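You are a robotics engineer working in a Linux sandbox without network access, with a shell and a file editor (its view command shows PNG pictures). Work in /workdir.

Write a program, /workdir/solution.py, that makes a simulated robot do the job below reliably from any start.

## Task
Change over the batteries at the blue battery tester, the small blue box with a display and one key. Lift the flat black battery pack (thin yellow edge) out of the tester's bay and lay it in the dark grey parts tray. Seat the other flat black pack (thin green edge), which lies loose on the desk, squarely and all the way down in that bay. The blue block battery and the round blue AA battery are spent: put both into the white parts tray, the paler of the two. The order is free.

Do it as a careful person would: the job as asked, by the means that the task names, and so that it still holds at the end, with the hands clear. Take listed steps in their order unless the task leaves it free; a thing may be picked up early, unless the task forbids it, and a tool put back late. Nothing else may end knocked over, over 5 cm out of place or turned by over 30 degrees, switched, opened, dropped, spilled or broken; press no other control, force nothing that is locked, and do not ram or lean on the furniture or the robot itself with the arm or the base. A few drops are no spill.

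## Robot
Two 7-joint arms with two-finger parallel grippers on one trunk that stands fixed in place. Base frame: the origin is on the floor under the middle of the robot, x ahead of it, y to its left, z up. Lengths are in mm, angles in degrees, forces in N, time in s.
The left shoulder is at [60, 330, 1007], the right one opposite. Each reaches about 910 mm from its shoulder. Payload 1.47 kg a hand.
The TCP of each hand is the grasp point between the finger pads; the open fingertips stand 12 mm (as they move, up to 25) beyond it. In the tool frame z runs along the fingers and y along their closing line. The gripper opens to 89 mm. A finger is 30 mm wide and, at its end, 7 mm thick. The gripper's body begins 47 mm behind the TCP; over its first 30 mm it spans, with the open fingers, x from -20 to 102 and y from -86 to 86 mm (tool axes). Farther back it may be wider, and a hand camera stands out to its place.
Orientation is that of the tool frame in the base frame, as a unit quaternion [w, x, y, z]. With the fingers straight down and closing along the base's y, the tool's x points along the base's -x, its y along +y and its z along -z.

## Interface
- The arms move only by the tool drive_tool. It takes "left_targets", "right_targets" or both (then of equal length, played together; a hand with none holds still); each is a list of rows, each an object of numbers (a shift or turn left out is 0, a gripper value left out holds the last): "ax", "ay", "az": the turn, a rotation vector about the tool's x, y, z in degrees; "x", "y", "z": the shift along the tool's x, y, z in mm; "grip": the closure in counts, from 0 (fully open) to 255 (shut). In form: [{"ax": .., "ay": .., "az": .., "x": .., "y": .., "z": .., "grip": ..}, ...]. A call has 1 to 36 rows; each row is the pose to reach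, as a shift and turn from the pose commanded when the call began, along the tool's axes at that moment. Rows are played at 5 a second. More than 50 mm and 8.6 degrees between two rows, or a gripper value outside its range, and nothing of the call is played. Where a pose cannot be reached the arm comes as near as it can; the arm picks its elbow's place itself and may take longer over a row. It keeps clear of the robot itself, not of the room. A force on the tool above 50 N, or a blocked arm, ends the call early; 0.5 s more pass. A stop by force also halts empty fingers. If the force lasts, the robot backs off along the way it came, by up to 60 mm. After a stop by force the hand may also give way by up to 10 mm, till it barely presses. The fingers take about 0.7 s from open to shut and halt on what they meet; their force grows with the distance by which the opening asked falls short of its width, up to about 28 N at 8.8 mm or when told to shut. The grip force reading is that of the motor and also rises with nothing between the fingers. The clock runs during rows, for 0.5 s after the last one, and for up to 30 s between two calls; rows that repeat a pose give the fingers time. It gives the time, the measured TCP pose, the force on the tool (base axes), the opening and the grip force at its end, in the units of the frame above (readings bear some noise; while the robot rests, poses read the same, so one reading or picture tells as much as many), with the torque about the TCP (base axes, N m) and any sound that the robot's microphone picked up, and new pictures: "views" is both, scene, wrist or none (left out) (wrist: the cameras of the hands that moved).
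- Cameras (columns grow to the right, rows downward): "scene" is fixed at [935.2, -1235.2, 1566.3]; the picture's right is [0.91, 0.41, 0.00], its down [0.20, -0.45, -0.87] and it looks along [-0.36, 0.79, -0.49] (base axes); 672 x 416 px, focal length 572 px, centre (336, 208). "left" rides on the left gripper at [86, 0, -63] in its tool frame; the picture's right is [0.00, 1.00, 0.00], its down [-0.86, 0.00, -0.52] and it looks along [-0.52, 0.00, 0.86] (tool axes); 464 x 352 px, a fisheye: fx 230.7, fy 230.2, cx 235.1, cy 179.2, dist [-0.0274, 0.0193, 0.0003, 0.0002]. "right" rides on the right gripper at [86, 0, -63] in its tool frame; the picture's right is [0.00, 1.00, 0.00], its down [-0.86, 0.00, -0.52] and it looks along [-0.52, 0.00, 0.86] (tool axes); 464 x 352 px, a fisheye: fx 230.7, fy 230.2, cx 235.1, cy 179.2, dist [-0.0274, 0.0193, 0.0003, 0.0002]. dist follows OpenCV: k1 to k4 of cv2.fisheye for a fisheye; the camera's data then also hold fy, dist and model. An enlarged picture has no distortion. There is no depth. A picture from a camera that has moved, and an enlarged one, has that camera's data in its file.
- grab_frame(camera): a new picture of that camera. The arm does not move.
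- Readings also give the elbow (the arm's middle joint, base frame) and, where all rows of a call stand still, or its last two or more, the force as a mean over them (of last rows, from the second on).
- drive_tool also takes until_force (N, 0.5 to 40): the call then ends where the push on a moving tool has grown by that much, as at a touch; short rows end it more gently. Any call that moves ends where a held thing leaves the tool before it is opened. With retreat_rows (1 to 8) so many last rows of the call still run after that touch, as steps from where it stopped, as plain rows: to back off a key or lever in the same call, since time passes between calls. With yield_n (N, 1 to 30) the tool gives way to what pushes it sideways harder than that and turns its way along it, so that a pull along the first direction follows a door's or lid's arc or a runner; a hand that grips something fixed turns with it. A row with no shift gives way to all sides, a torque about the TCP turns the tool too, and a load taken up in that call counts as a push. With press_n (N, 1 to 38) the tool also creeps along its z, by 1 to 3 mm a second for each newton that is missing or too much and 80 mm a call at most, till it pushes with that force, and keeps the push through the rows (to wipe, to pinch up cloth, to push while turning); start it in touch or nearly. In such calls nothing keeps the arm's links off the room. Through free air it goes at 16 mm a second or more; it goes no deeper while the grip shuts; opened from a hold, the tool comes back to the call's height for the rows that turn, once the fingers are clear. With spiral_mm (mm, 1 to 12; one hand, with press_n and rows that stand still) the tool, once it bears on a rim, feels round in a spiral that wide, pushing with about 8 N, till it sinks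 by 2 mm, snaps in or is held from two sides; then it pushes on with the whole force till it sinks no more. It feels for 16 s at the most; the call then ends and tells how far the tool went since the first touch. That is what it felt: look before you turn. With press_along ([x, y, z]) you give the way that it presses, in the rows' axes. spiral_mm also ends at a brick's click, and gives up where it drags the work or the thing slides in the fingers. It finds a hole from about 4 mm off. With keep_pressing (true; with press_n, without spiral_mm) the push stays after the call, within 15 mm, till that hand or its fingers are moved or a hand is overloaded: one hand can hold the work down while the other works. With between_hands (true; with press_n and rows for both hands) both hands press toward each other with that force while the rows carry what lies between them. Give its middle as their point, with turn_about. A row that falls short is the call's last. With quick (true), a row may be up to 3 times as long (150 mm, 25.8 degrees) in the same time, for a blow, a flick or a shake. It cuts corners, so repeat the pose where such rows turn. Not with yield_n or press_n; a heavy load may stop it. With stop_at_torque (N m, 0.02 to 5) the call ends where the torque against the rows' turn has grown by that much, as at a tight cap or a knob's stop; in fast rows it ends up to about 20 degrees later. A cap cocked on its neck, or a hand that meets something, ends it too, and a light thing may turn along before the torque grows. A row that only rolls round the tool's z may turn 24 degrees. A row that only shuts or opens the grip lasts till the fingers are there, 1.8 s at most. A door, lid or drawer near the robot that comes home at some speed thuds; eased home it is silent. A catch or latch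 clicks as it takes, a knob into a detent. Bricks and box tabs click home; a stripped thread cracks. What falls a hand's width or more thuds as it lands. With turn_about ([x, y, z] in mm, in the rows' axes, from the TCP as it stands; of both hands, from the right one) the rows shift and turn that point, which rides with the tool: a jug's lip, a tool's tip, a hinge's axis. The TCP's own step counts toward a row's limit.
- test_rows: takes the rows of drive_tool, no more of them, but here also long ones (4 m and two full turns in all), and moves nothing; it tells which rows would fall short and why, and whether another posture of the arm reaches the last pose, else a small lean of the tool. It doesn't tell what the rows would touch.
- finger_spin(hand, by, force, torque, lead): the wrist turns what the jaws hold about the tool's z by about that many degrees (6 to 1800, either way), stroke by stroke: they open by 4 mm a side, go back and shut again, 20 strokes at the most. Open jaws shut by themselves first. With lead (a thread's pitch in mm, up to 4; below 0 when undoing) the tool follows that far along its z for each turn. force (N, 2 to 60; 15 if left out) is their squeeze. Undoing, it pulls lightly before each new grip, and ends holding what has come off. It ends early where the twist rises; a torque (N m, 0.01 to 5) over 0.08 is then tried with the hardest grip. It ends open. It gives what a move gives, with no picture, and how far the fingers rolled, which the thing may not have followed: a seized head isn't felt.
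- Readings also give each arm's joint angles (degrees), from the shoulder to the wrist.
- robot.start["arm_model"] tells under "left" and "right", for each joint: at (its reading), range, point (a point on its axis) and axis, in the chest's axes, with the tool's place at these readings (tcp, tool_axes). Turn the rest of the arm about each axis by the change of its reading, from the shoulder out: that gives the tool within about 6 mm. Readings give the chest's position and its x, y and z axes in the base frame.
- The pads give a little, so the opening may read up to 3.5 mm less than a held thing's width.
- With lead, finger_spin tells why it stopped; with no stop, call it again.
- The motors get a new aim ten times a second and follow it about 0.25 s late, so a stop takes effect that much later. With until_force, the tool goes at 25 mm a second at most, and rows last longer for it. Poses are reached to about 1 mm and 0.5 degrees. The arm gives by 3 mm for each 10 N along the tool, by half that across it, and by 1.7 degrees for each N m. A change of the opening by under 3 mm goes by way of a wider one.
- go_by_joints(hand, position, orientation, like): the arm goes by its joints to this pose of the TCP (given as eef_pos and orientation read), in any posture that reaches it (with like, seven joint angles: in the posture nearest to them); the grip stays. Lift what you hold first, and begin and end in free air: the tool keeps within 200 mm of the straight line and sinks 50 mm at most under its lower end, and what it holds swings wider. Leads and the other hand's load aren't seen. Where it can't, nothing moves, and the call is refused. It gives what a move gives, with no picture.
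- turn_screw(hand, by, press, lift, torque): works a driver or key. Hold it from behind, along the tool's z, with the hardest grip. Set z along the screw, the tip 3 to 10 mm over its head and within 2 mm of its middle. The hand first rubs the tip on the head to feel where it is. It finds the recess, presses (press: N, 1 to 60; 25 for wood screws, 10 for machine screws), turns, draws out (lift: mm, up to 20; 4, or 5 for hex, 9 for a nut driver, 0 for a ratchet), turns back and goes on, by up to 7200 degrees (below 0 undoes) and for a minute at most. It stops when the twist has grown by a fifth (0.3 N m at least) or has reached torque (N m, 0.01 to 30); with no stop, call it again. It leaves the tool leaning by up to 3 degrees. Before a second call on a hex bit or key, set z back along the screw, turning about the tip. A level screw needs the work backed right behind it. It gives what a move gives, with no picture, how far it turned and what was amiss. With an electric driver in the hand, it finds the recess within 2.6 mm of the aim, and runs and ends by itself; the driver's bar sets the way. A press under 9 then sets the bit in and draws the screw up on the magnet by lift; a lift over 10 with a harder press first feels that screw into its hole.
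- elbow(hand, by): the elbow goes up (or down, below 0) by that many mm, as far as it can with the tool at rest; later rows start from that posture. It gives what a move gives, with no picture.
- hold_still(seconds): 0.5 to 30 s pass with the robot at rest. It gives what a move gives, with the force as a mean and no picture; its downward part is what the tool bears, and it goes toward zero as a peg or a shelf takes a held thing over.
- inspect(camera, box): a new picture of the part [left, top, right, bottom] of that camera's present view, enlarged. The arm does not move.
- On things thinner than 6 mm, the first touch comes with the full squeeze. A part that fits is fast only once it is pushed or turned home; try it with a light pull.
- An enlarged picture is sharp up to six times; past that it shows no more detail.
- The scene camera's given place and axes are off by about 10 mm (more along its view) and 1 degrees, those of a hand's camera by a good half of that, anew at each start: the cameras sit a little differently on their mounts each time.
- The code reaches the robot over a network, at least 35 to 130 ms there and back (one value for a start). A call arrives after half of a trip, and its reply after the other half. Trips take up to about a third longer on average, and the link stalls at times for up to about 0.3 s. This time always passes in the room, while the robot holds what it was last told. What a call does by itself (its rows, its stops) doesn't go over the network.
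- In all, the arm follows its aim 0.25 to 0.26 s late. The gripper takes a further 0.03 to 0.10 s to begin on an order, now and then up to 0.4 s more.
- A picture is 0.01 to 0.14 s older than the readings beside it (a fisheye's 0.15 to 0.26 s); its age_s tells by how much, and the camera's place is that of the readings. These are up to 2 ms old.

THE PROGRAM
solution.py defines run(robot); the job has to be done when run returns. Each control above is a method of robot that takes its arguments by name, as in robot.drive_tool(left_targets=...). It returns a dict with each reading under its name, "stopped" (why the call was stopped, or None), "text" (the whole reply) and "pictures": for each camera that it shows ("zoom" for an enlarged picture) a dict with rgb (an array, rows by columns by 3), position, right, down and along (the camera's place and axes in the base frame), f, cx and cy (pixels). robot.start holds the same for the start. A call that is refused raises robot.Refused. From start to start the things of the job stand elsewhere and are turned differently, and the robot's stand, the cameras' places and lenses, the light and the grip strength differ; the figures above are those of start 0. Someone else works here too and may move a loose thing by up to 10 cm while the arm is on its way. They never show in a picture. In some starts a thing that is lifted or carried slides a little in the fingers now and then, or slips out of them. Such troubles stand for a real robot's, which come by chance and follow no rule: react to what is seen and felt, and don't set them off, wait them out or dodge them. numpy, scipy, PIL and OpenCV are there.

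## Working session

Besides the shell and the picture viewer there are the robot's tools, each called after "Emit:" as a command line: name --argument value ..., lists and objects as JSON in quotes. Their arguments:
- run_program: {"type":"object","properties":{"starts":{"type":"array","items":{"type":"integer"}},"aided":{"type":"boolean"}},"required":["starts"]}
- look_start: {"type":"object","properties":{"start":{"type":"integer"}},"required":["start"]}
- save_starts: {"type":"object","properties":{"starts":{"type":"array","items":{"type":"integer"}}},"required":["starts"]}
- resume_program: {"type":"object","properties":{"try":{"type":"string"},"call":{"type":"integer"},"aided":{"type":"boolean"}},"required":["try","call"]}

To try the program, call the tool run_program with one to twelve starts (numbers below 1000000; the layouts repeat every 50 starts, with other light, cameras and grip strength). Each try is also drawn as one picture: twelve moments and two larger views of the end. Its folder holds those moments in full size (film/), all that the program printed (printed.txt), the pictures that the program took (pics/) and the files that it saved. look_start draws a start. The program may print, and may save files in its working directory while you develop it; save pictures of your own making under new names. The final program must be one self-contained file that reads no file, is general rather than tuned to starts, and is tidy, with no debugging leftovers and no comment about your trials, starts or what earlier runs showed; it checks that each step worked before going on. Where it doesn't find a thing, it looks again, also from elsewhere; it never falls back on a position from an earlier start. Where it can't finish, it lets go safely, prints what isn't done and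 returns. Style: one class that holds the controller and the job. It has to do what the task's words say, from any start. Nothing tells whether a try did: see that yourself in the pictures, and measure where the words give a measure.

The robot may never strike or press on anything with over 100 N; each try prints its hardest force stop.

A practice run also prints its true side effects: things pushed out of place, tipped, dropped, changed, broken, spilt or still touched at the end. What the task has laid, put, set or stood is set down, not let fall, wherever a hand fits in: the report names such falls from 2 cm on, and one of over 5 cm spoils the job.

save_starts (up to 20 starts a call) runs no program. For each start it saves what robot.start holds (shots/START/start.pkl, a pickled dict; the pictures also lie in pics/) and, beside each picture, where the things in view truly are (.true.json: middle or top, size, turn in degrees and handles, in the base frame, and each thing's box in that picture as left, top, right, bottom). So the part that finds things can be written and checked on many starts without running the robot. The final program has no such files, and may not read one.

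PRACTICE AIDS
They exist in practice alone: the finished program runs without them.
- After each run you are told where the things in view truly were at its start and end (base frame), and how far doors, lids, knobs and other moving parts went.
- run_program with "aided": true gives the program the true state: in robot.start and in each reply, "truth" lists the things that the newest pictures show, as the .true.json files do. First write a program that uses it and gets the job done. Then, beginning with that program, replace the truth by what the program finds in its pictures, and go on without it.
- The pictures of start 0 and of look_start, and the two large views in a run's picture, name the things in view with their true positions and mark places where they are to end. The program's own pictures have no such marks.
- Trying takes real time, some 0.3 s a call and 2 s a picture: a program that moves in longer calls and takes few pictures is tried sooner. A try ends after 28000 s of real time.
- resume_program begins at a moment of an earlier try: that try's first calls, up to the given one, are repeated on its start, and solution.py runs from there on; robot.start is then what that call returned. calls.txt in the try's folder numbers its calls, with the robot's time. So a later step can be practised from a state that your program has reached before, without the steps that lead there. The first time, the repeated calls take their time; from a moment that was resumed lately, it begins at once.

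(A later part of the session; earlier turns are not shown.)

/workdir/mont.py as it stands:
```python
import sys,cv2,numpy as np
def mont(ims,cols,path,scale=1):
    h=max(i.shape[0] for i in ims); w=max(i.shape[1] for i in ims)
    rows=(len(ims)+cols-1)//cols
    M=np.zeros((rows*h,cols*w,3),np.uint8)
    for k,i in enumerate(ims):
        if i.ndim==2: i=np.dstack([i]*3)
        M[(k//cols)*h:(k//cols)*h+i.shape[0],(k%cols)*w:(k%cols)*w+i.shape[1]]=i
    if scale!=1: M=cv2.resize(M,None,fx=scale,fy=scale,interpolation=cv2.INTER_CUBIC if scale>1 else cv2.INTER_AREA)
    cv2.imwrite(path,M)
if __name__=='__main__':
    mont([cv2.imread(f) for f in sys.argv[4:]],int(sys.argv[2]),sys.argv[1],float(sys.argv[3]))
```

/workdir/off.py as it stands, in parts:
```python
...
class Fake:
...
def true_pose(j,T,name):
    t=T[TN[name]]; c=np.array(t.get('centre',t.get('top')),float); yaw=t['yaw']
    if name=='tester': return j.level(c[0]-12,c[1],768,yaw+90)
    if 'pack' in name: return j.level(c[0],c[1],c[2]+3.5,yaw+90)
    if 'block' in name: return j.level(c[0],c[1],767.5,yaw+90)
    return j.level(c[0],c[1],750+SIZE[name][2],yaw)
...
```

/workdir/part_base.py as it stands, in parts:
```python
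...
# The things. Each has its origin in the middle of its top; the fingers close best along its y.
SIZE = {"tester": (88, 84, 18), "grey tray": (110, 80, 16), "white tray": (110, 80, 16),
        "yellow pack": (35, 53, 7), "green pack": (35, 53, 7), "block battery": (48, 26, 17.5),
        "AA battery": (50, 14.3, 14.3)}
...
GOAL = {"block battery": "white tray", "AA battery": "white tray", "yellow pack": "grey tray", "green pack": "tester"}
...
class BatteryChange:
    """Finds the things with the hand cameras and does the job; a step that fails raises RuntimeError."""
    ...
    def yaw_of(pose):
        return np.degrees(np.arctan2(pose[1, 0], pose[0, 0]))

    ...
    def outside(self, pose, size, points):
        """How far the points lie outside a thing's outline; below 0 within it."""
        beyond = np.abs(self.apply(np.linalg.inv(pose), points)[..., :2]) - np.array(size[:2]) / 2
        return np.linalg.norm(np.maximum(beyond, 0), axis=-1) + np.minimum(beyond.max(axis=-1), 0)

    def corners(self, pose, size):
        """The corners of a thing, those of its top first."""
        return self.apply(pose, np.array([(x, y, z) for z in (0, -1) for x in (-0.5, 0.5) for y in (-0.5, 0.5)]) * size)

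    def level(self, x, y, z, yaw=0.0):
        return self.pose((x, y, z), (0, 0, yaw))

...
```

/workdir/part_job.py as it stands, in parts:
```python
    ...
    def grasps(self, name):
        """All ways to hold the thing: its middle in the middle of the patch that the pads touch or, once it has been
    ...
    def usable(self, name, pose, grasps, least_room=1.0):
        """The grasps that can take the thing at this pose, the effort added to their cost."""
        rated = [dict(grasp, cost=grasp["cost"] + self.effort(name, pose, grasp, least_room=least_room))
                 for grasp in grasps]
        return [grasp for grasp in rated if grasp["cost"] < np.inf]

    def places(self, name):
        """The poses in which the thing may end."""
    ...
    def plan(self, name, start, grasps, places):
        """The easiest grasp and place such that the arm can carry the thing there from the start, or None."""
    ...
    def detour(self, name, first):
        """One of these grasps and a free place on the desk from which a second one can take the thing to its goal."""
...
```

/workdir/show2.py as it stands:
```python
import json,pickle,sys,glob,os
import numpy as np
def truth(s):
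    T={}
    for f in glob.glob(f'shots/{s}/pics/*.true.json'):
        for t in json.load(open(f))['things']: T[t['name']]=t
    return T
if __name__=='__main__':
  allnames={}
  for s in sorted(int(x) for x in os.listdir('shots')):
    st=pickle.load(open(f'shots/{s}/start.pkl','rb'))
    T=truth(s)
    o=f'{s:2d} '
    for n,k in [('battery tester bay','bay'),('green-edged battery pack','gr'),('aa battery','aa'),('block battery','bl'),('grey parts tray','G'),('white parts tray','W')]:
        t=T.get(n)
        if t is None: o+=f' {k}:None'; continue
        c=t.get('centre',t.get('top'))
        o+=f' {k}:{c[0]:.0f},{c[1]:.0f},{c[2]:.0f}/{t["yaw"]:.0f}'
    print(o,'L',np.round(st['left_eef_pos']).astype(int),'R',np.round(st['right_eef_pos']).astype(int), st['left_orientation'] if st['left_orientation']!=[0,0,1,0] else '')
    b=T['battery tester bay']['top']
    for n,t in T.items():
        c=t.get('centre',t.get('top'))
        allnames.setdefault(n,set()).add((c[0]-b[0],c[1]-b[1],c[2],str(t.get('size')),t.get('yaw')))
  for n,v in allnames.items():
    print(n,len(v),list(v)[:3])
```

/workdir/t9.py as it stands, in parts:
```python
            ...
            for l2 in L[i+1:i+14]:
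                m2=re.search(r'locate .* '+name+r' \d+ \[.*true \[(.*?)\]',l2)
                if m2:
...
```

Emit:
run_program --starts '[300,302,304,306,310,311,313,314,316,318,319]' --aided true

```text
start 300: the program ran to its end; ended at 316 s after 259 calls; force stops 0; side effects: none; picture: runs/020_start300/film.png
truly, at the start (base frame, mm): yellow-edged battery pack middle [732.0, -100.0, 767.0], turned -90.0 degrees; grey parts tray top [496.0, -310.0, 751.0], turned 159.0 degrees; green-edged battery pack middle [567.0, 137.0, 753.0], turned -48.0 degrees; battery tester bay top [732.0, -100.0, 764.0], turned -90.0 degrees; block battery middle [616.0, 200.0, 759.0], turned -90.0 degrees; white parts tray top [600.0, 293.0, 751.0], turned 150.0 degrees; aa battery middle [634.0, -14.0, 757.0], turned 130.0 degrees; parts tray middle [600.0, 293.0, 758.0], turned 150.0 degrees; thumb stick middle [726.0, 227.0, 781.0], turned to 0.0 degrees (shut 0.0, open 20.0); antistatic brush middle [698.0, -424.0, 758.0], turned -82.0 degrees
truly, at the end (base frame, mm): yellow-edged battery pack middle [498.0, -311.0, 755.0], turned 159.0 degrees; grey parts tray top [496.0, -310.0, 751.0], turned 159.0 degrees; green-edged battery pack middle [733.0, -100.0, 767.0], turned -89.0 degrees; battery tester bay top [733.0, -101.0, 764.0], turned -89.0 degrees; block battery middle [616.0, 281.0, 760.0], turned -30.0 degrees; white parts tray top [600.0, 293.0, 751.0], turned 150.0 degrees; aa battery middle [585.0, 302.0, 759.0], turned -120.0 degrees; parts tray middle [496.0, -310.0, 758.0], turned 159.0 degrees; parts tray middle [600.0, 293.0, 758.0], turned 150.0 degrees; antistatic brush middle [698.0, -424.0, 758.0], turned -82.0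 degrees
truly, parts that move: thumb stick turns from 0 (shut) to 20 (open) degrees: 0 at the start, 0 to 0 on the way, 0 at the end; test key slides from 0 (shut) to 2 (open) mm: -0 at the start, -0 to -0 on the way, -0 at the end; tweezer leg turns from 0 (shut) to 4 (open) degrees: -0 at the start, -0 to -0 on the way, -0 at the end; swivel cap turns from 0 (shut) to 360 (open) degrees: -0 at the start, -0 to -0 on the way, -0 at the end; flex contact pad turns from 0 (shut) to 50 (open) degrees: 2.1 at the start, 2.1 to 2.1 on the way, 2.1 at the end; ribbon cable turns from 0 (shut) to 50 (open) degrees: 0.1 at the start, 0.1 to 0.1 on the way, 0.1 at the end; ribbon loop turns from 0 (shut) to 50 (open) degrees: -0 at the start, -0 to -0 on the way, -0 at the end; thumb stick turns from 0 (shut) to 20 (open) degrees: 0 at the start, 0 to 0 on the way, 0 at the end
block battery: the fingers have missed it
Done: all four batteries are seen in their places.

start 302: the program ran to its end; ended at 293 s after 235 calls; force stops 0; side effects: none; picture: runs/020_start302/film.png
truly, at the start (base frame, mm): yellow-edged battery pack middle [732.0, -100.0, 767.0], turned -90.0 degrees; grey parts tray top [574.0, -334.0, 751.0], turned 112.0 degrees; green-edged battery pack middle [455.0, 50.0, 753.0], turned 26.0 degrees; battery tester bay top [732.0, -100.0, 764.0], turned -90.0 degrees; block battery middle [616.0, 200.0, 759.0], turned -90.0 degrees; white parts tray top [487.0, 191.0, 751.0], turned 4.0 degrees; aa battery middle [650.0, 64.0, 757.0], turned 110.0 degrees; parts tray middle [487.0, 191.0, 758.0], turned 4.0 degrees; parts tray middle [574.0, -334.0, 758.0], turned 112.0 degrees; thumb stick middle [726.0, 226.0, 781.0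], turned to 0.0 degrees (shut 0.0, open 20.0); test key middle [695.0, -124.0, 768.0], slid to -0.0 (shut 0.0, open 2.0); pair of tweezers middle [732.0, 51.0, 755.0], turned -134.0 degrees; tweezer leg middle [728.0, 38.0, 755.0], turned to -0.0 degrees (shut 0.0, open 4.0); opened gamepad middle [766.0, 232.0, 764.0], turned -90.0 degrees; battery tester middle [720.0, -100.0, 759.0], turned -90.0 degrees; thumb stick middle [787.0, 258.0, 784.0], turned to 0.0 degrees (shut 0.0, open 20.0)
truly, at the end (base frame, mm): yellow-edged battery pack middle [573.0, -334.0, 755.0], turned -56.0 degrees; grey parts tray top [574.0, -334.0, 751.0], turned 112.0 degrees; green-edged battery pack middle [732.0, -97.0, 767.0], turned -90.0 degrees; battery tester bay top [733.0, -98.0, 764.0], turned -90.0 degrees; block battery middle [506.0, 194.0, 760.0], turned -176.0 degrees; white parts tray top [487.0, 191.0, 751.0], turned 4.0 degrees; aa battery middle [473.0, 189.0, 759.0], turned 94.0 degrees; parts tray middle [574.0, -334.0, 758.0], turned 112.0 degrees; antistatic brush middle [698.0, -424.0, 758.0], turned -82.0 degrees; parts tray middle [487.0, 191.0, 758.0], turned 4.0 degrees
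truly, parts that move: thumb stick turns from 0 (shut) to 20 (open) degrees: 0 at the start, 0 to 0 on the way, 0 at the end; test key slides from 0 (shut) to 2 (open) mm: -0 at the start, -0 to -0 on the way, -0 at the end; tweezer leg turns from 0 (shut) to 4 (open) degrees: -0 at the start, -0 to -0 on the way, -0 at the end; thumb stick turns from 0 (shut) to 20 (open) degrees: 0 at the start, 0 to 0 on the way, 0 at the end; swivel cap turns from 0 (shut) to 360 (open) degrees: -0 at the start, -0 to -0 on the way, -0 at the end; flex contact pad turns from 0 (shut) to 50 (open) degrees: 2.1 at the start, 2.1 to 2.1 on the way, 2.1 at the end; thumb stick turns from 0 (shut) to 20 (open) degrees: 0 at the start, 0 to 0 on the way, 0 at the end; ribbon cable turns from 0 (shut) to 50 (open) degrees: 0.1 at the start, 0.1 to 0.1 on the way, 0.1 at the end
Done: all four batteries are seen in their places.

start 304: the program ran to its end; ended at 349 s after 262 calls; force stops 0; side effects: none; picture: runs/020_start304/film.png
truly, at the start (base frame, mm): yellow-edged battery pack middle [732.0, -100.0, 767.0], turned -90.0 degrees; grey parts tray top [465.0, -293.0, 751.0], turned -88.0 degrees; green-edged battery pack middle [641.0, -7.0, 753.0], turned 138.0 degrees; battery tester bay top [732.0, -100.0, 764.0], turned -90.0 degrees; block battery middle [616.0, 200.0, 759.0], turned -90.0 degrees; white parts tray top [545.0, 64.0, 751.0], turned -99.0 degrees; aa battery middle [629.0, 85.0, 757.0], turned 68.0 degrees; parts tray middle [465.0, -293.0, 758.0], turned -88.0 degrees; parts tray middle [545.0, 64.0, 758.0], turned -99.0 degrees; test key middle [695.0, -124.0, 768.0], slid to -0.0 (shut 0.0, open 2.0); thumb stick middle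 [726.0, 226.0, 781.0], turned to 0.0 degrees (shut 0.0, open 20.0); battery tester middle [720.0, -100.0, 759.0], turned -90.0 degrees; pair of tweezers middle [732.0, 51.0, 755.0], turned -134.0 degrees; tweezer leg middle [728.0, 38.0, 755.0], turned to -0.0 degrees (shut 0.0, open 4.0); red circuit board middle [715.0, -320.0, 753.0], turned -90.0 degrees; opened gamepad middle [766.0, 232.0, 764.0], turned -90.0 degrees
truly, at the end (base frame, mm): yellow-edged battery pack middle [465.0, -292.0, 755.0], turned -99.0 degrees; grey parts tray top [465.0, -293.0, 751.0], turned -88.0 degrees; green-edged battery pack middle [732.0, -101.0, 767.0], turned -90.0 degrees; battery tester bay top [732.0, -100.0, 764.0], turned -90.0 degrees; block battery middle [545.0, 83.0, 760.0], turned -99.0 degrees; white parts tray top [545.0, 64.0, 751.0], turned -99.0 degrees; aa battery middle [543.0, 45.0, 759.0], turned 171.0 degrees; parts tray middle [465.0, -293.0, 758.0], turned -88.0 degrees; antistatic brush middle [698.0, -424.0, 758.0], turned -82.0 degrees
truly, parts that move: test key slides from 0 (shut) to 2 (open) mm: -0 at the start, -0 to -0 on the way, -0 at the end; thumb stick turns from 0 (shut) to 20 (open) degrees: 0 at the start, 0 to 0 on the way, 0 at the end; tweezer leg turns from 0 (shut) to 4 (open) degrees: -0 at the start, -0 to -0 on the way, -0 at the end; swivel cap turns from 0 (shut) to 360 (open) degrees: -0 at the start, -0 to -0 on the way, -0 at the end; flex contact pad turns from 0 (shut) to 50 (open) degrees: 2.1 at the start, 2.1 to 2.1 on the way, 2.1 at the end; ribbon cable turns from 0 (shut) to 50 (open) degrees: 0.1 at the start, 0.1 to 0.1 on the way, 0.1 at the end; ribbon loop turns from 0 (shut) to 50 (open) degrees: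 -0 at the start, -0 to -0 on the way, -0 at the end; thumb stick turns from 0 (shut) to 20 (open) degrees: 0 at the start, 0 to 0 on the way, 0 at the end
Done: all four batteries are seen in their places.

start 306: the program ran to its end; ended at 321 s after 248 calls; force stops 0; side effects: none; picture: runs/020_start306/film.png
truly, at the start (base frame, mm): yellow-edged battery pack middle [732.0, -100.0, 767.0], turned -90.0 degrees; grey parts tray top [466.0, -105.0, 751.0], turned -73.0 degrees; green-edged battery pack middle [520.0, -243.0, 753.0], turned -173.0 degrees; battery tester bay top [732.0, -100.0, 764.0], turned -90.0 degrees; block battery middle [616.0, 200.0, 759.0], turned -90.0 degrees; white parts tray top [597.0, 342.0, 751.0], turned -59.0 degrees; aa battery middle [619.0, -19.0, 757.0], turned -150.0 degrees; parts tray middle [466.0, -105.0, 758.0], turned -73.0 degrees; parts tray middle [597.0, 342.0, 758.0], turned -59.0 degrees; thumb stick middle [726.0, 226.0, 781.0], turned to 0.0 degrees (shut 0.0, open 20.0); test key middle [695.0, -124.0, 768.0], slid to -0.0 (shut 0.0, open 2.0); red circuit board middle [715.0, -320.0, 753.0], turned -90.0 degrees; pair of tweezers middle [732.0, 51.0, 755.0], turned -134.0 degrees; tweezer leg middle [728.0, 38.0, 755.0], turned to -0.0 degrees (shut 0.0, open 4.0); ribbon cable middle [754.0, 204.0, 773.0], turned to 0.1 degrees (shut 0.0, open 50.0); battery tester middle [720.0, -100.0, 759.0], turned -90.0 degrees
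truly, at the end (base frame, mm): yellow-edged battery pack middle [466.0, -106.0, 755.0], turned -85.0 degrees; grey parts tray top [466.0, -105.0, 751.0], turned -73.0 degrees; green-edged battery pack middle [732.0, -100.0, 767.0], turned -90.0 degrees; battery tester bay top [732.0, -100.0, 764.0], turned -90.0 degrees; block battery middle [605.0, 324.0, 760.0], turned -59.0 degrees; white parts tray top [597.0, 342.0, 751.0], turned -59.0 degrees; aa battery middle [583.0, 366.0, 759.0], turned -149.0 degrees; parts tray middle [597.0, 342.0, 758.0], turned -59.0 degrees; antistatic brush middle [698.0, -424.0, 758.0], turned -82.0 degrees
truly, parts that move: thumb stick turns from 0 (shut) to 20 (open) degrees: 0 at the start, 0 to 0 on the way, 0 at the end; test key slides from 0 (shut) to 2 (open) mm: -0 at the start, -0 to -0 on the way, -0 at the end; tweezer leg turns from 0 (shut) to 4 (open) degrees: -0 at the start, -0 to -0 on the way, -0 at the end; ribbon cable turns from 0 (shut) to 50 (open) degrees: 0.1 at the start, 0.1 to 0.1 on the way, 0.1 at the end; swivel cap turns from 0 (shut) to 360 (open) degrees: -0 at the start, -0 to -0 on the way, -0 at the end; flex contact pad turns from 0 (shut) to 50 (open) degrees: 2.1 at the start, 2.1 to 2.1 on the way, 2.1 at the end; thumb stick turns from 0 (shut) to 20 (open) degrees: 0 at the start, 0 to 0 on the way, 0 at the end; ribbon loop turns from 0 (shut) to 50 (open) degrees: -0 at the start, -0 to -0 on the way, -0 at the end
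block battery: it is no longer where it was
Done: all four batteries are seen in their places.

start 310: the program ran to its end; ended at 354 s after 278 calls; force stops 0; side effects: none; picture: runs/020_start310/film.png
truly, at the start (base frame, mm): yellow-edged battery pack middle [782.0, -100.0, 767.0], turned -90.0 degrees; grey parts tray top [560.0, -160.0, 751.0], turned -53.0 degrees; green-edged battery pack middle [522.0, -316.0, 753.0], turned -131.0 degrees; battery tester bay top [782.0, -100.0, 764.0], turned -90.0 degrees; block battery middle [666.0, 200.0, 759.0], turned -90.0 degrees; white parts tray top [582.0, 38.0, 751.0], turned -82.0 degrees; aa battery middle [691.0, 93.0, 757.0], turned -19.0 degrees; parts tray middle [560.0, -160.0, 758.0], turned -53.0 degrees; parts tray middle [582.0, 38.0, 758.0], turned -82.0 degrees; test key middle [745.0, -124.0, 768.0], slid to -0.0 (shut 0.0, open 2.0); red circuit board middle [765.0, -320.0, 753.0], turned -90.0 degrees; battery tester middle [770.0, -100.0, 759.0], turned -90.0 degrees; antistatic brush middle [748.0, -424.0, 758.0], turned -82.0 degrees; thumb stick middle [776.0, 226.0, 781.0], turned to 0.0 degrees (shut 0.0, open 20.0)
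truly, at the end (base frame, mm): yellow-edged battery pack middle [559.0, -161.0, 755.0], turned 139.0 degrees; grey parts tray top [560.0, -160.0, 751.0], turned -53.0 degrees; green-edged battery pack middle [783.0, -100.0, 767.0], turned -90.0 degrees; battery tester bay top [783.0, -101.0, 764.0], turned -90.0 degrees; block battery middle [578.0, 55.0, 760.0], turned -82.0 degrees; white parts tray top [582.0, 38.0, 751.0], turned -82.0 degrees; aa battery middle [585.0, 20.0, 759.0], turned 7.0 degrees
truly, parts that move: test key slides from 0 (shut) to 2 (open) mm: -0 at the start, -0 to -0 on the way, -0 at the end; thumb stick turns from 0 (shut) to 20 (open) degrees: 0 at the start, 0 to 0 on the way, 0 at the end; tweezer leg turns from 0 (shut) to 4 (open) degrees: -0 at the start, -0 to -0 on the way, -0 at the end; swivel cap turns from 0 (shut) to 360 (open) degrees: -0 at the start, -0 to -0 on the way, -0 at the end; thumb stick turns from 0 (shut) to 20 (open) degrees: 0 at the start, 0 to 0 on the way, 0 at the end; ribbon loop turns from 0 (shut) to 50 (open) degrees: -0 at the start, -0 to -0 on the way, -0 at the end; flex contact pad turns from 0 (shut) to 50 (open) degrees: 2.1 at the start, 2.1 to 2.1 on the way, 2.1 at the end; thumb stick turns from 0 (shut) to 20 (open) degrees: 0 at the start, 0 to 0 on the way, 0 at the end
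block battery: it is no longer where it was
Done: all four batteries are seen in their places.

start 311: the program ran to its end; ended at 296 s after 234 calls; force stops 0; side effects: none; picture: runs/020_start311/film.png
truly, at the start (base frame, mm): yellow-edged battery pack middle [782.0, -50.0, 767.0], turned -90.0 degrees; grey parts tray top [673.0, -199.0, 751.0], turned -153.0 degrees; green-edged battery pack middle [615.0, 64.0, 753.0], turned 36.0 degrees; battery tester bay top [782.0, -50.0, 764.0], turned -90.0 degrees; block battery middle [666.0, 250.0, 759.0], turned -90.0 degrees; white parts tray top [587.0, 361.0, 751.0], turned 128.0 degrees; aa battery middle [668.0, -27.0, 757.0], turned -50.0 degrees; parts tray middle [673.0, -199.0, 758.0], turned -153.0 degrees; parts tray middle [587.0, 361.0, 758.0], turned 128.0 degrees; test key middle [745.0, -74.0, 768.0], slid to -0.0 (shut 0.0, open 2.0); battery tester middle [770.0, -50.0, 759.0], turned -90.0 degrees; red circuit board middle [765.0, -270.0, 753.0], turned -90.0 degrees
truly, at the end (base frame, mm): yellow-edged battery pack middle [675.0, -200.0, 755.0], turned -154.0 degrees; grey parts tray top [673.0, -199.0, 751.0], turned -153.0 degrees; green-edged battery pack middle [782.0, -49.0, 767.0], turned -90.0 degrees; battery tester bay top [783.0, -49.0, 764.0], turned -90.0 degrees; block battery middle [597.0, 344.0, 760.0], turned -53.0 degrees; white parts tray top [587.0, 361.0, 751.0], turned 128.0 degrees; aa battery middle [576.0, 375.0, 759.0], turned 37.0 degrees; parts tray middle [587.0, 361.0, 758.0], turned 128.0 degrees
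truly, parts that move: test key slides from 0 (shut) to 2 (open) mm: -0 at the start, -0 to -0 on the way, -0 at the end; tweezer leg turns from 0 (shut) to 4 (open) degrees: -0 at the start, -0 to -0 on the way, -0 at the end; swivel cap turns from 0 (shut) to 360 (open) degrees: -0 at the start, -0 to -0 on the way, -0 at the end; thumb stick turns from 0 (shut) to 20 (open) degrees: 0 at the start, 0 to 0 on the way, 0 at the end; flex contact pad turns from 0 (shut) to 50 (open) degrees: 2.1 at the start, 2.1 to 2.1 on the way, 2.1 at the end; thumb stick turns from 0 (shut) to 20 (open) degrees: 0 at the start, 0 to 0 on the way, 0 at the end; thumb stick turns from 0 (shut) to 20 (open) degrees: 0 at the start, 0 to 0 on the way, 0 at the end; ribbon cable turns from 0 (shut) to 50 (open) degrees: 0.1 at the start, 0.1 to 0.1 on the way, 0.1 at the end
Done: all four batteries are seen in their places.

start 313: the program ran to its end; ended at 406 s after 317 calls; force stops 0; side effects: none; picture: runs/020_start313/film.png
truly, at the start (base frame, mm): yellow-edged battery pack middle [782.0, -100.0, 767.0], turned -90.0 degrees; grey parts tray top [544.0, -211.0, 751.0], turned -159.0 degrees; green-edged battery pack middle [694.0, 92.0, 753.0], turned -60.0 degrees; battery tester bay top [782.0, -100.0, 764.0], turned -90.0 degrees; block battery middle [666.0, 200.0, 759.0], turned -90.0 degrees; white parts tray top [584.0, 321.0, 751.0], turned -174.0 degrees; aa battery middle [655.0, -24.0, 757.0], turned 74.0 degrees; parts tray middle [544.0, -211.0, 758.0], turned -159.0 degrees; parts tray middle [584.0, 321.0, 758.0], turned -174.0 degrees; test key middle [745.0, -124.0, 768.0], slid to -0.0 (shut 0.0, open 2.0); battery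 tester middle [770.0, -100.0, 759.0], turned -90.0 degrees; red circuit board middle [765.0, -320.0, 753.0], turned -90.0 degrees; pair of tweezers middle [782.0, 51.0, 755.0], turned -134.0 degrees; thumb stick middle [776.0, 226.0, 781.0], turned to 0.0 degrees (shut 0.0, open 20.0); tweezer leg middle [778.0, 38.0, 755.0], turned to -0.0 degrees (shut 0.0, open 4.0)
truly, at the end (base frame, mm): yellow-edged battery pack middle [543.0, -210.0, 755.0], turned 21.0 degrees; grey parts tray top [544.0, -211.0, 751.0], turned -159.0 degrees; green-edged battery pack middle [783.0, -99.0, 767.0], turned -90.0 degrees; battery tester bay top [783.0, -99.0, 764.0], turned -90.0 degrees; block battery middle [602.0, 327.0, 760.0], turned 7.0 degrees; white parts tray top [584.0, 321.0, 751.0], turned -174.0 degrees; aa battery middle [565.0, 317.0, 759.0], turned 96.0 degrees; parts tray middle [584.0, 321.0, 758.0], turned -174.0 degrees; parts tray middle [544.0, -211.0, 758.0], turned -159.0 degrees
truly, parts that move: test key slides from 0 (shut) to 2 (open) mm: -0 at the start, -0 to -0 on the way, -0 at the end; thumb stick turns from 0 (shut) to 20 (open) degrees: 0 at the start, 0 to 0 on the way, 0 at the end; tweezer leg turns from 0 (shut) to 4 (open) degrees: -0 at the start, -0 to -0 on the way, -0 at the end; swivel cap turns from 0 (shut) to 360 (open) degrees: -0 at the start, -0 to -0 on the way, -0 at the end; ribbon cable turns from 0 (shut) to 50 (open) degrees: 0.1 at the start, 0.1 to 0.1 on the way, 0.1 at the end; ribbon loop turns from 0 (shut) to 50 (open) degrees: -0 at the start, -0 to -0 on the way, -0 at the end; flex contact pad turns from 0 (shut) to 50 (open) degrees: 2.1 at the start, 2.1 to 2.1 on the way, 2.1 at the end; thumb stick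 turns from 0 (shut) to 20 (open) degrees: 0 at the start, 0 to 0 on the way, 0 at the end
block battery: it is no longer where it was
block battery: stopped in row 13 (left hand): the held thing left the tool; the commanded pose is now the measured one
AA battery: stopped in row 17 (left hand): the held thing left the tool; the commanded pose is now the measured one
AA battery: stopped in row 1 (left hand): the held thing left the tool; the commanded pose is now the measured one
Done: all four batteries are seen in their places.

start 314: the program ran to its end; ended at 377 s after 282 calls; force stops 0; side effects: none; picture: runs/020_start314/film.png
truly, at the start (base frame, mm): yellow-edged battery pack middle [732.0, -100.0, 767.0], turned -90.0 degrees; grey parts tray top [468.0, -312.0, 751.0], turned 12.0 degrees; green-edged battery pack middle [465.0, -56.0, 753.0], turned -103.0 degrees; battery tester bay top [732.0, -100.0, 764.0], turned -90.0 degrees; block battery middle [616.0, 200.0, 759.0], turned -90.0 degrees; white parts tray top [588.0, 290.0, 751.0], turned 31.0 degrees; aa battery middle [646.0, 17.0, 757.0], turned -90.0 degrees; parts tray middle [468.0, -312.0, 758.0], turned 12.0 degrees; parts tray middle [588.0, 290.0, 758.0], turned 31.0 degrees; thumb stick middle [726.0, 226.0, 781.0], turned to 0.0 degrees (shut 0.0, open 20.0); test key middle [695.0, -124.0, 768.0], slid to -0.0 (shut 0.0, open 2.0); pair of tweezers middle [732.0, 51.0, 755.0], turned -134.0 degrees; tweezer leg middle [728.0, 38.0, 755.0], turned to -0.0 degrees (shut 0.0, open 4.0); battery tester middle [720.0, -100.0, 759.0], turned -90.0 degrees; opened gamepad middle [766.0, 232.0, 764.0], turned -90.0 degrees; thumb stick middle [787.0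, 258.0, 784.0], turned to 0.0 degrees (shut 0.0, open 20.0)
truly, at the end (base frame, mm): yellow-edged battery pack middle [467.0, -311.0, 755.0], turned 11.0 degrees; grey parts tray top [468.0, -312.0, 751.0], turned 12.0 degrees; green-edged battery pack middle [733.0, -101.0, 767.0], turned -91.0 degrees; battery tester bay top [733.0, -101.0, 764.0], turned -90.0 degrees; block battery middle [604.0, 303.0, 760.0], turned -150.0 degrees; white parts tray top [588.0, 290.0, 751.0], turned 31.0 degrees; aa battery middle [567.0, 279.0, 759.0], turned -58.0 degrees; parts tray middle [468.0, -312.0, 758.0], turned 12.0 degrees; parts tray middle [588.0, 290.0, 758.0], turned 31.0 degrees; antistatic brush middle [698.0, -424.0, 758.0], turned -82.0 degrees
truly, parts that move: thumb stick turns from 0 (shut) to 20 (open) degrees: 0 at the start, 0 to 0 on the way, 0 at the end; test key slides from 0 (shut) to 2 (open) mm: -0 at the start, -0 to -0 on the way, -0 at the end; tweezer leg turns from 0 (shut) to 4 (open) degrees: -0 at the start, -0 to -0 on the way, -0 at the end; thumb stick turns from 0 (shut) to 20 (open) degrees: 0 at the start, 0 to 0 on the way, 0 at the end; thumb stick turns from 0 (shut) to 20 (open) degrees: 0 at the start, 0 to 0 on the way, 0 at the end; swivel cap turns from 0 (shut) to 360 (open) degrees: -0 at the start, -0 to -0 on the way, -0 at the end; ribbon cable turns from 0 (shut) to 50 (open) degrees: 0.1 at the start, 0.1 to 0.1 on the way, 0.1 at the end; ribbon loop turns from 0 (shut) to 50 (open) degrees: -0 at the start, -0 to -0 on the way, -0 at the end
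AA battery: stopped in row 12 (left hand): the held thing left the tool; the commanded pose is now the measured one
green pack: stopped in row 9 (right hand): the held thing left the tool; the commanded pose is now the measured one
Done: all four batteries are seen in their places.

start 316: the program ran to its end; ended at 333 s after 262 calls; force stops 0; side effects: none; picture: runs/020_start316/film.png
truly, at the start (base frame, mm): yellow-edged battery pack middle [782.0, -100.0, 767.0], turned -90.0 degrees; grey parts tray top [595.0, -261.0, 751.0], turned -130.0 degrees; green-edged battery pack middle [666.0, -69.0, 753.0], turned -148.0 degrees; battery tester bay top [782.0, -100.0, 764.0], turned -90.0 degrees; block battery middle [666.0, 200.0, 759.0], turned -90.0 degrees; white parts tray top [511.0, 46.0, 751.0], turned 140.0 degrees; aa battery middle [654.0, 68.0, 757.0], turned -162.0 degrees; parts tray middle [511.0, 46.0, 758.0], turned 140.0 degrees; parts tray middle [595.0, -261.0, 758.0], turned -130.0 degrees; thumb stick middle [776.0, 226.0, 781.0], turned to 0.0 degrees (shut 0.0, open 20.0); test key middle [745.0, -124.0, 768.0], slid to -0.0 (shut 0.0, open 2.0)
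truly, at the end (base frame, mm): yellow-edged battery pack middle [595.0, -262.0, 755.0], turned 51.0 degrees; grey parts tray top [595.0, -261.0, 751.0], turned -130.0 degrees; green-edged battery pack middle [782.0, -100.0, 767.0], turned -90.0 degrees; battery tester bay top [782.0, -100.0, 764.0], turned -90.0 degrees; block battery middle [524.0, 33.0, 760.0], turned -40.0 degrees; white parts tray top [511.0, 46.0, 751.0], turned 140.0 degrees; aa battery middle [498.0, 59.0, 759.0], turned -130.0 degrees; parts tray middle [595.0, -261.0, 758.0], turned -130.0 degrees
truly, parts that move: thumb stick turns from 0 (shut) to 20 (open) degrees: 0 at the start, 0 to 0 on the way, 0 at the end; test key slides from 0 (shut) to 2 (open) mm: -0 at the start, -0 to -0 on the way, -0 at the end; tweezer leg turns from 0 (shut) to 4 (open) degrees: -0 at the start, -0 to -0 on the way, -0 at the end; swivel cap turns from 0 (shut) to 360 (open) degrees: -0 at the start, -0 to -0 on the way, -0 at the end; thumb stick turns from 0 (shut) to 20 (open) degrees: 0 at the start, 0 to 0 on the way, 0 at the end; thumb stick turns from 0 (shut) to 20 (open) degrees: 0 at the start, 0 to 0 on the way, 0 at the end; ribbon cable turns from 0 (shut) to 50 (open) degrees: 0.1 at the start, 0.1 to 0.1 on the way, 0.1 at the end; ribbon loop turns from 0 (shut) to 50 (open) degrees: -0 at the start, -0 to -0 on the way, -0 at the end
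block battery: the fingers have missed it
Done: all four batteries are seen in their places.

start 318: the program ran to its end; ended at 294 s after 227 calls; force stops 0; side effects: none; picture: runs/020_start318/film.png
truly, at the start (base frame, mm): yellow-edged battery pack middle [732.0, -50.0, 767.0], turned -90.0 degrees; grey parts tray top [489.0, -45.0, 751.0], turned 98.0 degrees; green-edged battery pack middle [539.0, -148.0, 753.0], turned -25.0 degrees; battery tester bay top [732.0, -50.0, 764.0], turned -90.0 degrees; block battery middle [616.0, 250.0, 759.0], turned -90.0 degrees; white parts tray top [483.0, 266.0, 751.0], turned -162.0 degrees; aa battery middle [631.0, 163.0, 757.0], turned 15.0 degrees; parts tray middle [483.0, 266.0, 758.0], turned -162.0 degrees; parts tray middle [489.0, -45.0, 758.0], turned 98.0 degrees; thumb stick middle [726.0, 276.0, 781.0], turned to 0.0 degrees (shut 0.0, open 20.0); test key middle [695.0, -74.0, 768.0], slid to -0.0 (shut 0.0, open 2.0); ribbon cable middle [754.0, 254.0, 773.0], turned to 0.1 degrees (shut 0.0, open 50.0); battery tester middle [720.0, -50.0, 759.0], turned -90.0 degrees; red circuit board middle [715.0, -270.0, 753.0], turned -90.0 degrees; opened gamepad middle [766.0, 282.0, 764.0], turned -90.0 degrees; ribbon loop middle [771.0, 244.0, 776.0], turned to -0.0 degrees (shut 0.0, open 50.0)
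truly, at the end (base frame, mm): yellow-edged battery pack middle [488.0, -46.0, 755.0], turned 99.0 degrees; grey parts tray top [489.0, -45.0, 751.0], turned 98.0 degrees; green-edged battery pack middle [731.0, -49.0, 767.0], turned -90.0 degrees; battery tester bay top [732.0, -48.0, 764.0], turned -90.0 degrees; block battery middle [500.0, 274.0, 760.0], turned -162.0 degrees; white parts tray top [483.0, 266.0, 751.0], turned -162.0 degrees; aa battery middle [457.0, 257.0, 759.0], turned -71.0 degrees; parts tray middle [483.0, 266.0, 758.0], turned -162.0 degrees; antistatic brush middle [698.0, -374.0, 758.0], turned -82.0 degrees
truly, parts that move: thumb stick turns from 0 (shut) to 20 (open) degrees: 0 at the start, 0 to 0 on the way, 0 at the end; test key slides from 0 (shut) to 2 (open) mm: -0 at the start, -0 to -0 on the way, -0 at the end; ribbon cable turns from 0 (shut) to 50 (open) degrees: 0.1 at the start, 0.1 to 0.1 on the way, 0.1 at the end; ribbon loop turns from 0 (shut) to 50 (open) degrees: -0 at the start, -0 to -0 on the way, -0 at the end; tweezer leg turns from 0 (shut) to 4 (open) degrees: -0 at the start, -0 to -0 on the way, -0 at the end; swivel cap turns from 0 (shut) to 360 (open) degrees: -0 at the start, -0 to -0 on the way, -0 at the end; heat key slides from 0 (shut) to 2 (open) mm: -0 at the start, -0 to -0 on the way, -0 at the end; flex contact pad turns from 0 (shut) to 50 (open) degrees: 2.1 at the start, 2.1 to 2.1 on the way, 2.1 at the end
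Done: all four batteries are seen in their places.

start 319: the program ran to its end; ended at 353 s after 283 calls; force stops 0; side effects: none; picture: runs/020_start319/film.png
truly, at the start (base frame, mm): yellow-edged battery pack middle [782.0, -50.0, 767.0], turned -90.0 degrees; grey parts tray top [510.0, -164.0, 751.0], turned 70.0 degrees; green-edged battery pack middle [680.0, -64.0, 753.0], turned 72.0 degrees; battery tester bay top [782.0, -50.0, 764.0], turned -90.0 degrees; block battery middle [666.0, 250.0, 759.0], turned -90.0 degrees; white parts tray top [550.0, 295.0, 751.0], turned 150.0 degrees; aa battery middle [653.0, 41.0, 757.0], turned -170.0 degrees; parts tray middle [550.0, 295.0, 758.0], turned 150.0 degrees; parts tray middle [510.0, -164.0, 758.0], turned 70.0 degrees; thumb stick middle [776.0, 276.0, 781.0], turned to 0.0 degrees (shut 0.0, open 20.0); ribbon cable middle [804.0, 254.0, 773.0], turned to 0.1 degrees (shut 0.0, open 50.0); pair of tweezers middle [782.0, 101.0, 755.0], turned -134.0 degrees; tweezer leg middle [778.0, 88.0, 755.0], turned to -0.0 degrees (shut 0.0, open 4.0); ribbon loop middle [821.0, 244.0, 776.0], turned to -0.0 degrees (shut 0.0, open 50.0); opened gamepad middle [816.0, 282.0, 764.0], turned -90.0 degrees; test key middle [745.0, -74.0, 768.0], slid to -0.0 (shut 0.0, open 2.0)
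truly, at the end (base frame, mm): yellow-edged battery pack middle [510.0, -164.0, 755.0], turned -98.0 degrees; grey parts tray top [510.0, -164.0, 751.0], turned 70.0 degrees; green-edged battery pack middle [782.0, -50.0, 767.0], turned -90.0 degrees; battery tester bay top [783.0, -51.0, 764.0], turned -90.0 degrees; block battery middle [564.0, 285.0, 760.0], turned -31.0 degrees; white parts tray top [550.0, 295.0, 751.0], turned 150.0 degrees; aa battery middle [528.0, 313.0, 759.0], turned -120.0 degrees; parts tray middle [550.0, 295.0, 758.0], turned 150.0 degrees
truly, parts that move: thumb stick turns from 0 (shut) to 20 (open) degrees: 0 at the start, 0 to 0 on the way, 0 at the end; ribbon cable turns from 0 (shut) to 50 (open) degrees: 0.1 at the start, 0.1 to 0.1 on the way, 0.1 at the end; tweezer leg turns from 0 (shut) to 4 (open) degrees: -0 at the start, -0 to -0 on the way, -0 at the end; ribbon loop turns from 0 (shut) to 50 (open) degrees: -0 at the start, -0 to -0 on the way, -0 at the end; test key slides from 0 (shut) to 2 (open) mm: -0 at the start, -0 to -0 on the way, -0 at the end; swivel cap turns from 0 (shut) to 360 (open) degrees: -0 at the start, -0 to -0 on the way, -0 at the end; top pedestal drawer slides from 0 (shut) to 455 (open) mm: 0 at the start, 0 to 0 on the way, 0 at the end; flex contact pad turns from 0 (shut) to 50 (open) degrees: 2.1 at the start, 2.1 to 2.1 on the way, 2.1 at the end
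yellow pack: stopped in row 11 (right hand): the held thing left the tool; the commanded pose is now the measured one
Done: all four batteries are seen in their places.
```

```bash
cd /workdir; cat > st.py <<'E'
# python3 st.py GLOB : margins per run
import sys,glob,re,numpy as np
for f in sorted(glob.glob(f'runs/{sys.argv[1]}*/log.txt')):
    L=open(f).read().split('\n'); o=f.split('/')[1]
    no=[re.search(r'#\d+ \w (.*) NO',l).group(1) for l in L if re.search(r'locate .* (20|120|12|30) NO',l)]
    o+=' NO:'+','.join(n.split()[0][:2]+n.split()[-1] for n in no)
    o+=f" seatlooks {sum('see_held_pack' in l for l in L)} refused {sum('REFUSED' in l for l in L)} mountNone {sum('fit_mount None' in l for l in L)}"
    o+=' desk '+','.join(re.search(r'desk (\S+)',l).group(1)[2:5] for l in L if 'fit_mount [' in l)
    snd=[re.search(r'SOUND (.*)',l).group(1)[:22] for l in L if 'SOUND' in l]
    if snd: o+=' snd '+str(snd)
    # first true positions before the first pick
    for n in ('block battery','AA battery','green pack','white tray','grey tray'):
        P=[]
        for l in L:
            if re.search(r'pick '+n+' w',l): break
            m=re.search(r'locate .* '+n+r' .*true \[([-\d.]+), ([-\d.]+)',l)
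            if m: P.append((float(m.group(1)),float(m.group(2))))
        if P and np.linalg.norm(np.subtract(P[0],P[-1]))>8: o+=f' MOVED {n[:5]} {P[0]}->{P[-1]}'
    print(o)
E
python3 st.py 020; python3 st.py 01[2-9] | grep -oE "MOVED.*" | sort | uniq
```

```text
020_start300 NO: seatlooks 5 refused 0 mountNone 0 desk 0.2,9.9 MOVED block (616.0, 200.0)->(524.0, 219.0)
020_start302 NO: seatlooks 5 refused 0 mountNone 0 desk 0.3,0.2
020_start304 NO: seatlooks 4 refused 0 mountNone 0 desk 9.5,0.0
020_start306 NO: seatlooks 3 refused 0 mountNone 0 desk 0.2,0.0 MOVED block (616.0, 200.0)->(550.0, 233.0)
020_start310 NO: seatlooks 4 refused 0 mountNone 0 desk 0.5,9.7 MOVED block (666.0, 200.0)->(721.0, 280.0)
020_start311 NO: seatlooks 4 refused 0 mountNone 0 desk 0.4,0.1
020_start313 NO: seatlooks 4 refused 0 mountNone 0 desk 0.3,0.3 MOVED block (666.0, 200.0)->(587.0, 253.0)
020_start314 NO: seatlooks 4 refused 0 mountNone 0 desk 0.6,0.0
020_start316 NO: seatlooks 4 refused 0 mountNone 0 desk 0.0,0.0 MOVED block (666.0, 200.0)->(702.0, 256.0)
020_start318 NO: seatlooks 3 refused 0 mountNone 0 desk 0.3,0.1
020_start319 NO: seatlooks 4 refused 0 mountNone 0 desk 0.0,9.0
MOVED AA ba (635.0, -43.0)->(671.0, 19.0)
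MOVED AA ba (636.0, 84.0)->(639.0, 15.0)
MOVED AA ba (682.0, -75.0)->(669.0, -161.0)
MOVED block (616.0, 200.0)->(557.0, 176.0)
MOVED block (616.0, 200.0)->(559.0, 171.0)
MOVED block (666.0, 200.0)->(641.0, 131.0)
MOVED block (666.0, 200.0)->(719.0, 125.0) MOVED white (587.0, 316.0)->(577.0, 354.0)
MOVED block (666.0, 200.0)->(733.0, 168.0)
MOVED block (716.0, 200.0)->(736.0, 143.0)
MOVED block (716.0, 250.0)->(759.0, 327.0)
MOVED green (512.0, -106.0)->(552.0, -50.0)
MOVED white (619.0, 329.0)->(641.0, 420.0)
```

```bash
cd /workdir && nproc && cat > t13.py <<'E'
from off import *
from show2 import truth
from multiprocessing import Pool
def one(seed):
    rng=np.random.default_rng(seed); n=seed%50
    j=BatteryChange(Fake(n)); T=truth(n)
    for name in SIZE: j.things[name]=true_pose(j,T,name)
    bx,by=j.things['tester'][0,3]+12,j.things['tester'][1,3]
    clutter=[(j.level(bx+34,by+332,788),(121,147,38)),(j.level(bx,by+151,760,-134),(114,10,10)),(j.level(bx-17,by-220,756),(42,64,6)),(j.level(bx-34,by-324,767,-82),(138,14,17))]
    def free(name):
        pose=j.things[name]
        pts=[np.array([x,y,750+SIZE[name][2]]) for x in np.arange(bx-280,bx-90,20) for y in np.arange(-400,400,20)]
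        pts=[p for p in pts if all(j.outside(q,SIZE[o],p)>48 for o,q in j.things.items() if o!=name) and np.abs(p[:2]-(pose[:2,3]+(600,0))/2).max()<170]
        return sorted(pts,key=lambda s:np.linalg.norm(s-pose[:3,3]))
    j.free_spots=free
    mv=['block battery','AA battery','green pack','white tray','grey tray'][(seed//50)%5]
    for _ in range(200):
        a,d=rng.uniform(0,2*np.pi),rng.uniform(50,100); p=j.things[mv].copy(); p[:2,3]+=d*np.cos(a),d*np.sin(a)
        c=j.corners(p,SIZE[mv]); c=np.vstack([c,(c[:,None]+c[None]).reshape(-1,3)/2])
        if c[:,0].min()>bx-325 and all(j.outside(q,s,c).min()>12 for q,s in clutter+[(q,SIZE[o]) for o,q in j.things.items() if o!=mv]): j.things[mv]=p; break
    out=[]; t=time.time()
    for name in GOAL:
        for k in range(4):
            start=j.things[name]; G=j.grasps(name); U=j.usable(name,start,G) or j.usable(name,start,G,-8)
            p=j.plan(name,start,U,j.places(name)); d=p is None
            if d:
                try: p=j.detour(name,U)
                except RuntimeError: out.append(f'{n} moved {mv} {j.things[mv][:2,3]} yaw {j.yaw_of(j.things[mv]):.0f}: {name} FAIL usable {len(U)} bay {bx,by}'); break
            j.things[name]=p[1]
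            if not d: break
    return out,time.time()-t
if __name__=='__main__':
    R=Pool(os.cpu_count()).map(one,range(int(sys.argv[1])))
    for o,t in R:
        for x in o: print(x)
    print(len(R),'max time',max(t for _,t in R))
E
OMP_NUM_THREADS=1 timeout 560 python3 t13.py 500 | sed 's/np.float64//g'
```

```text
2
500 max time 5.039656162261963
```

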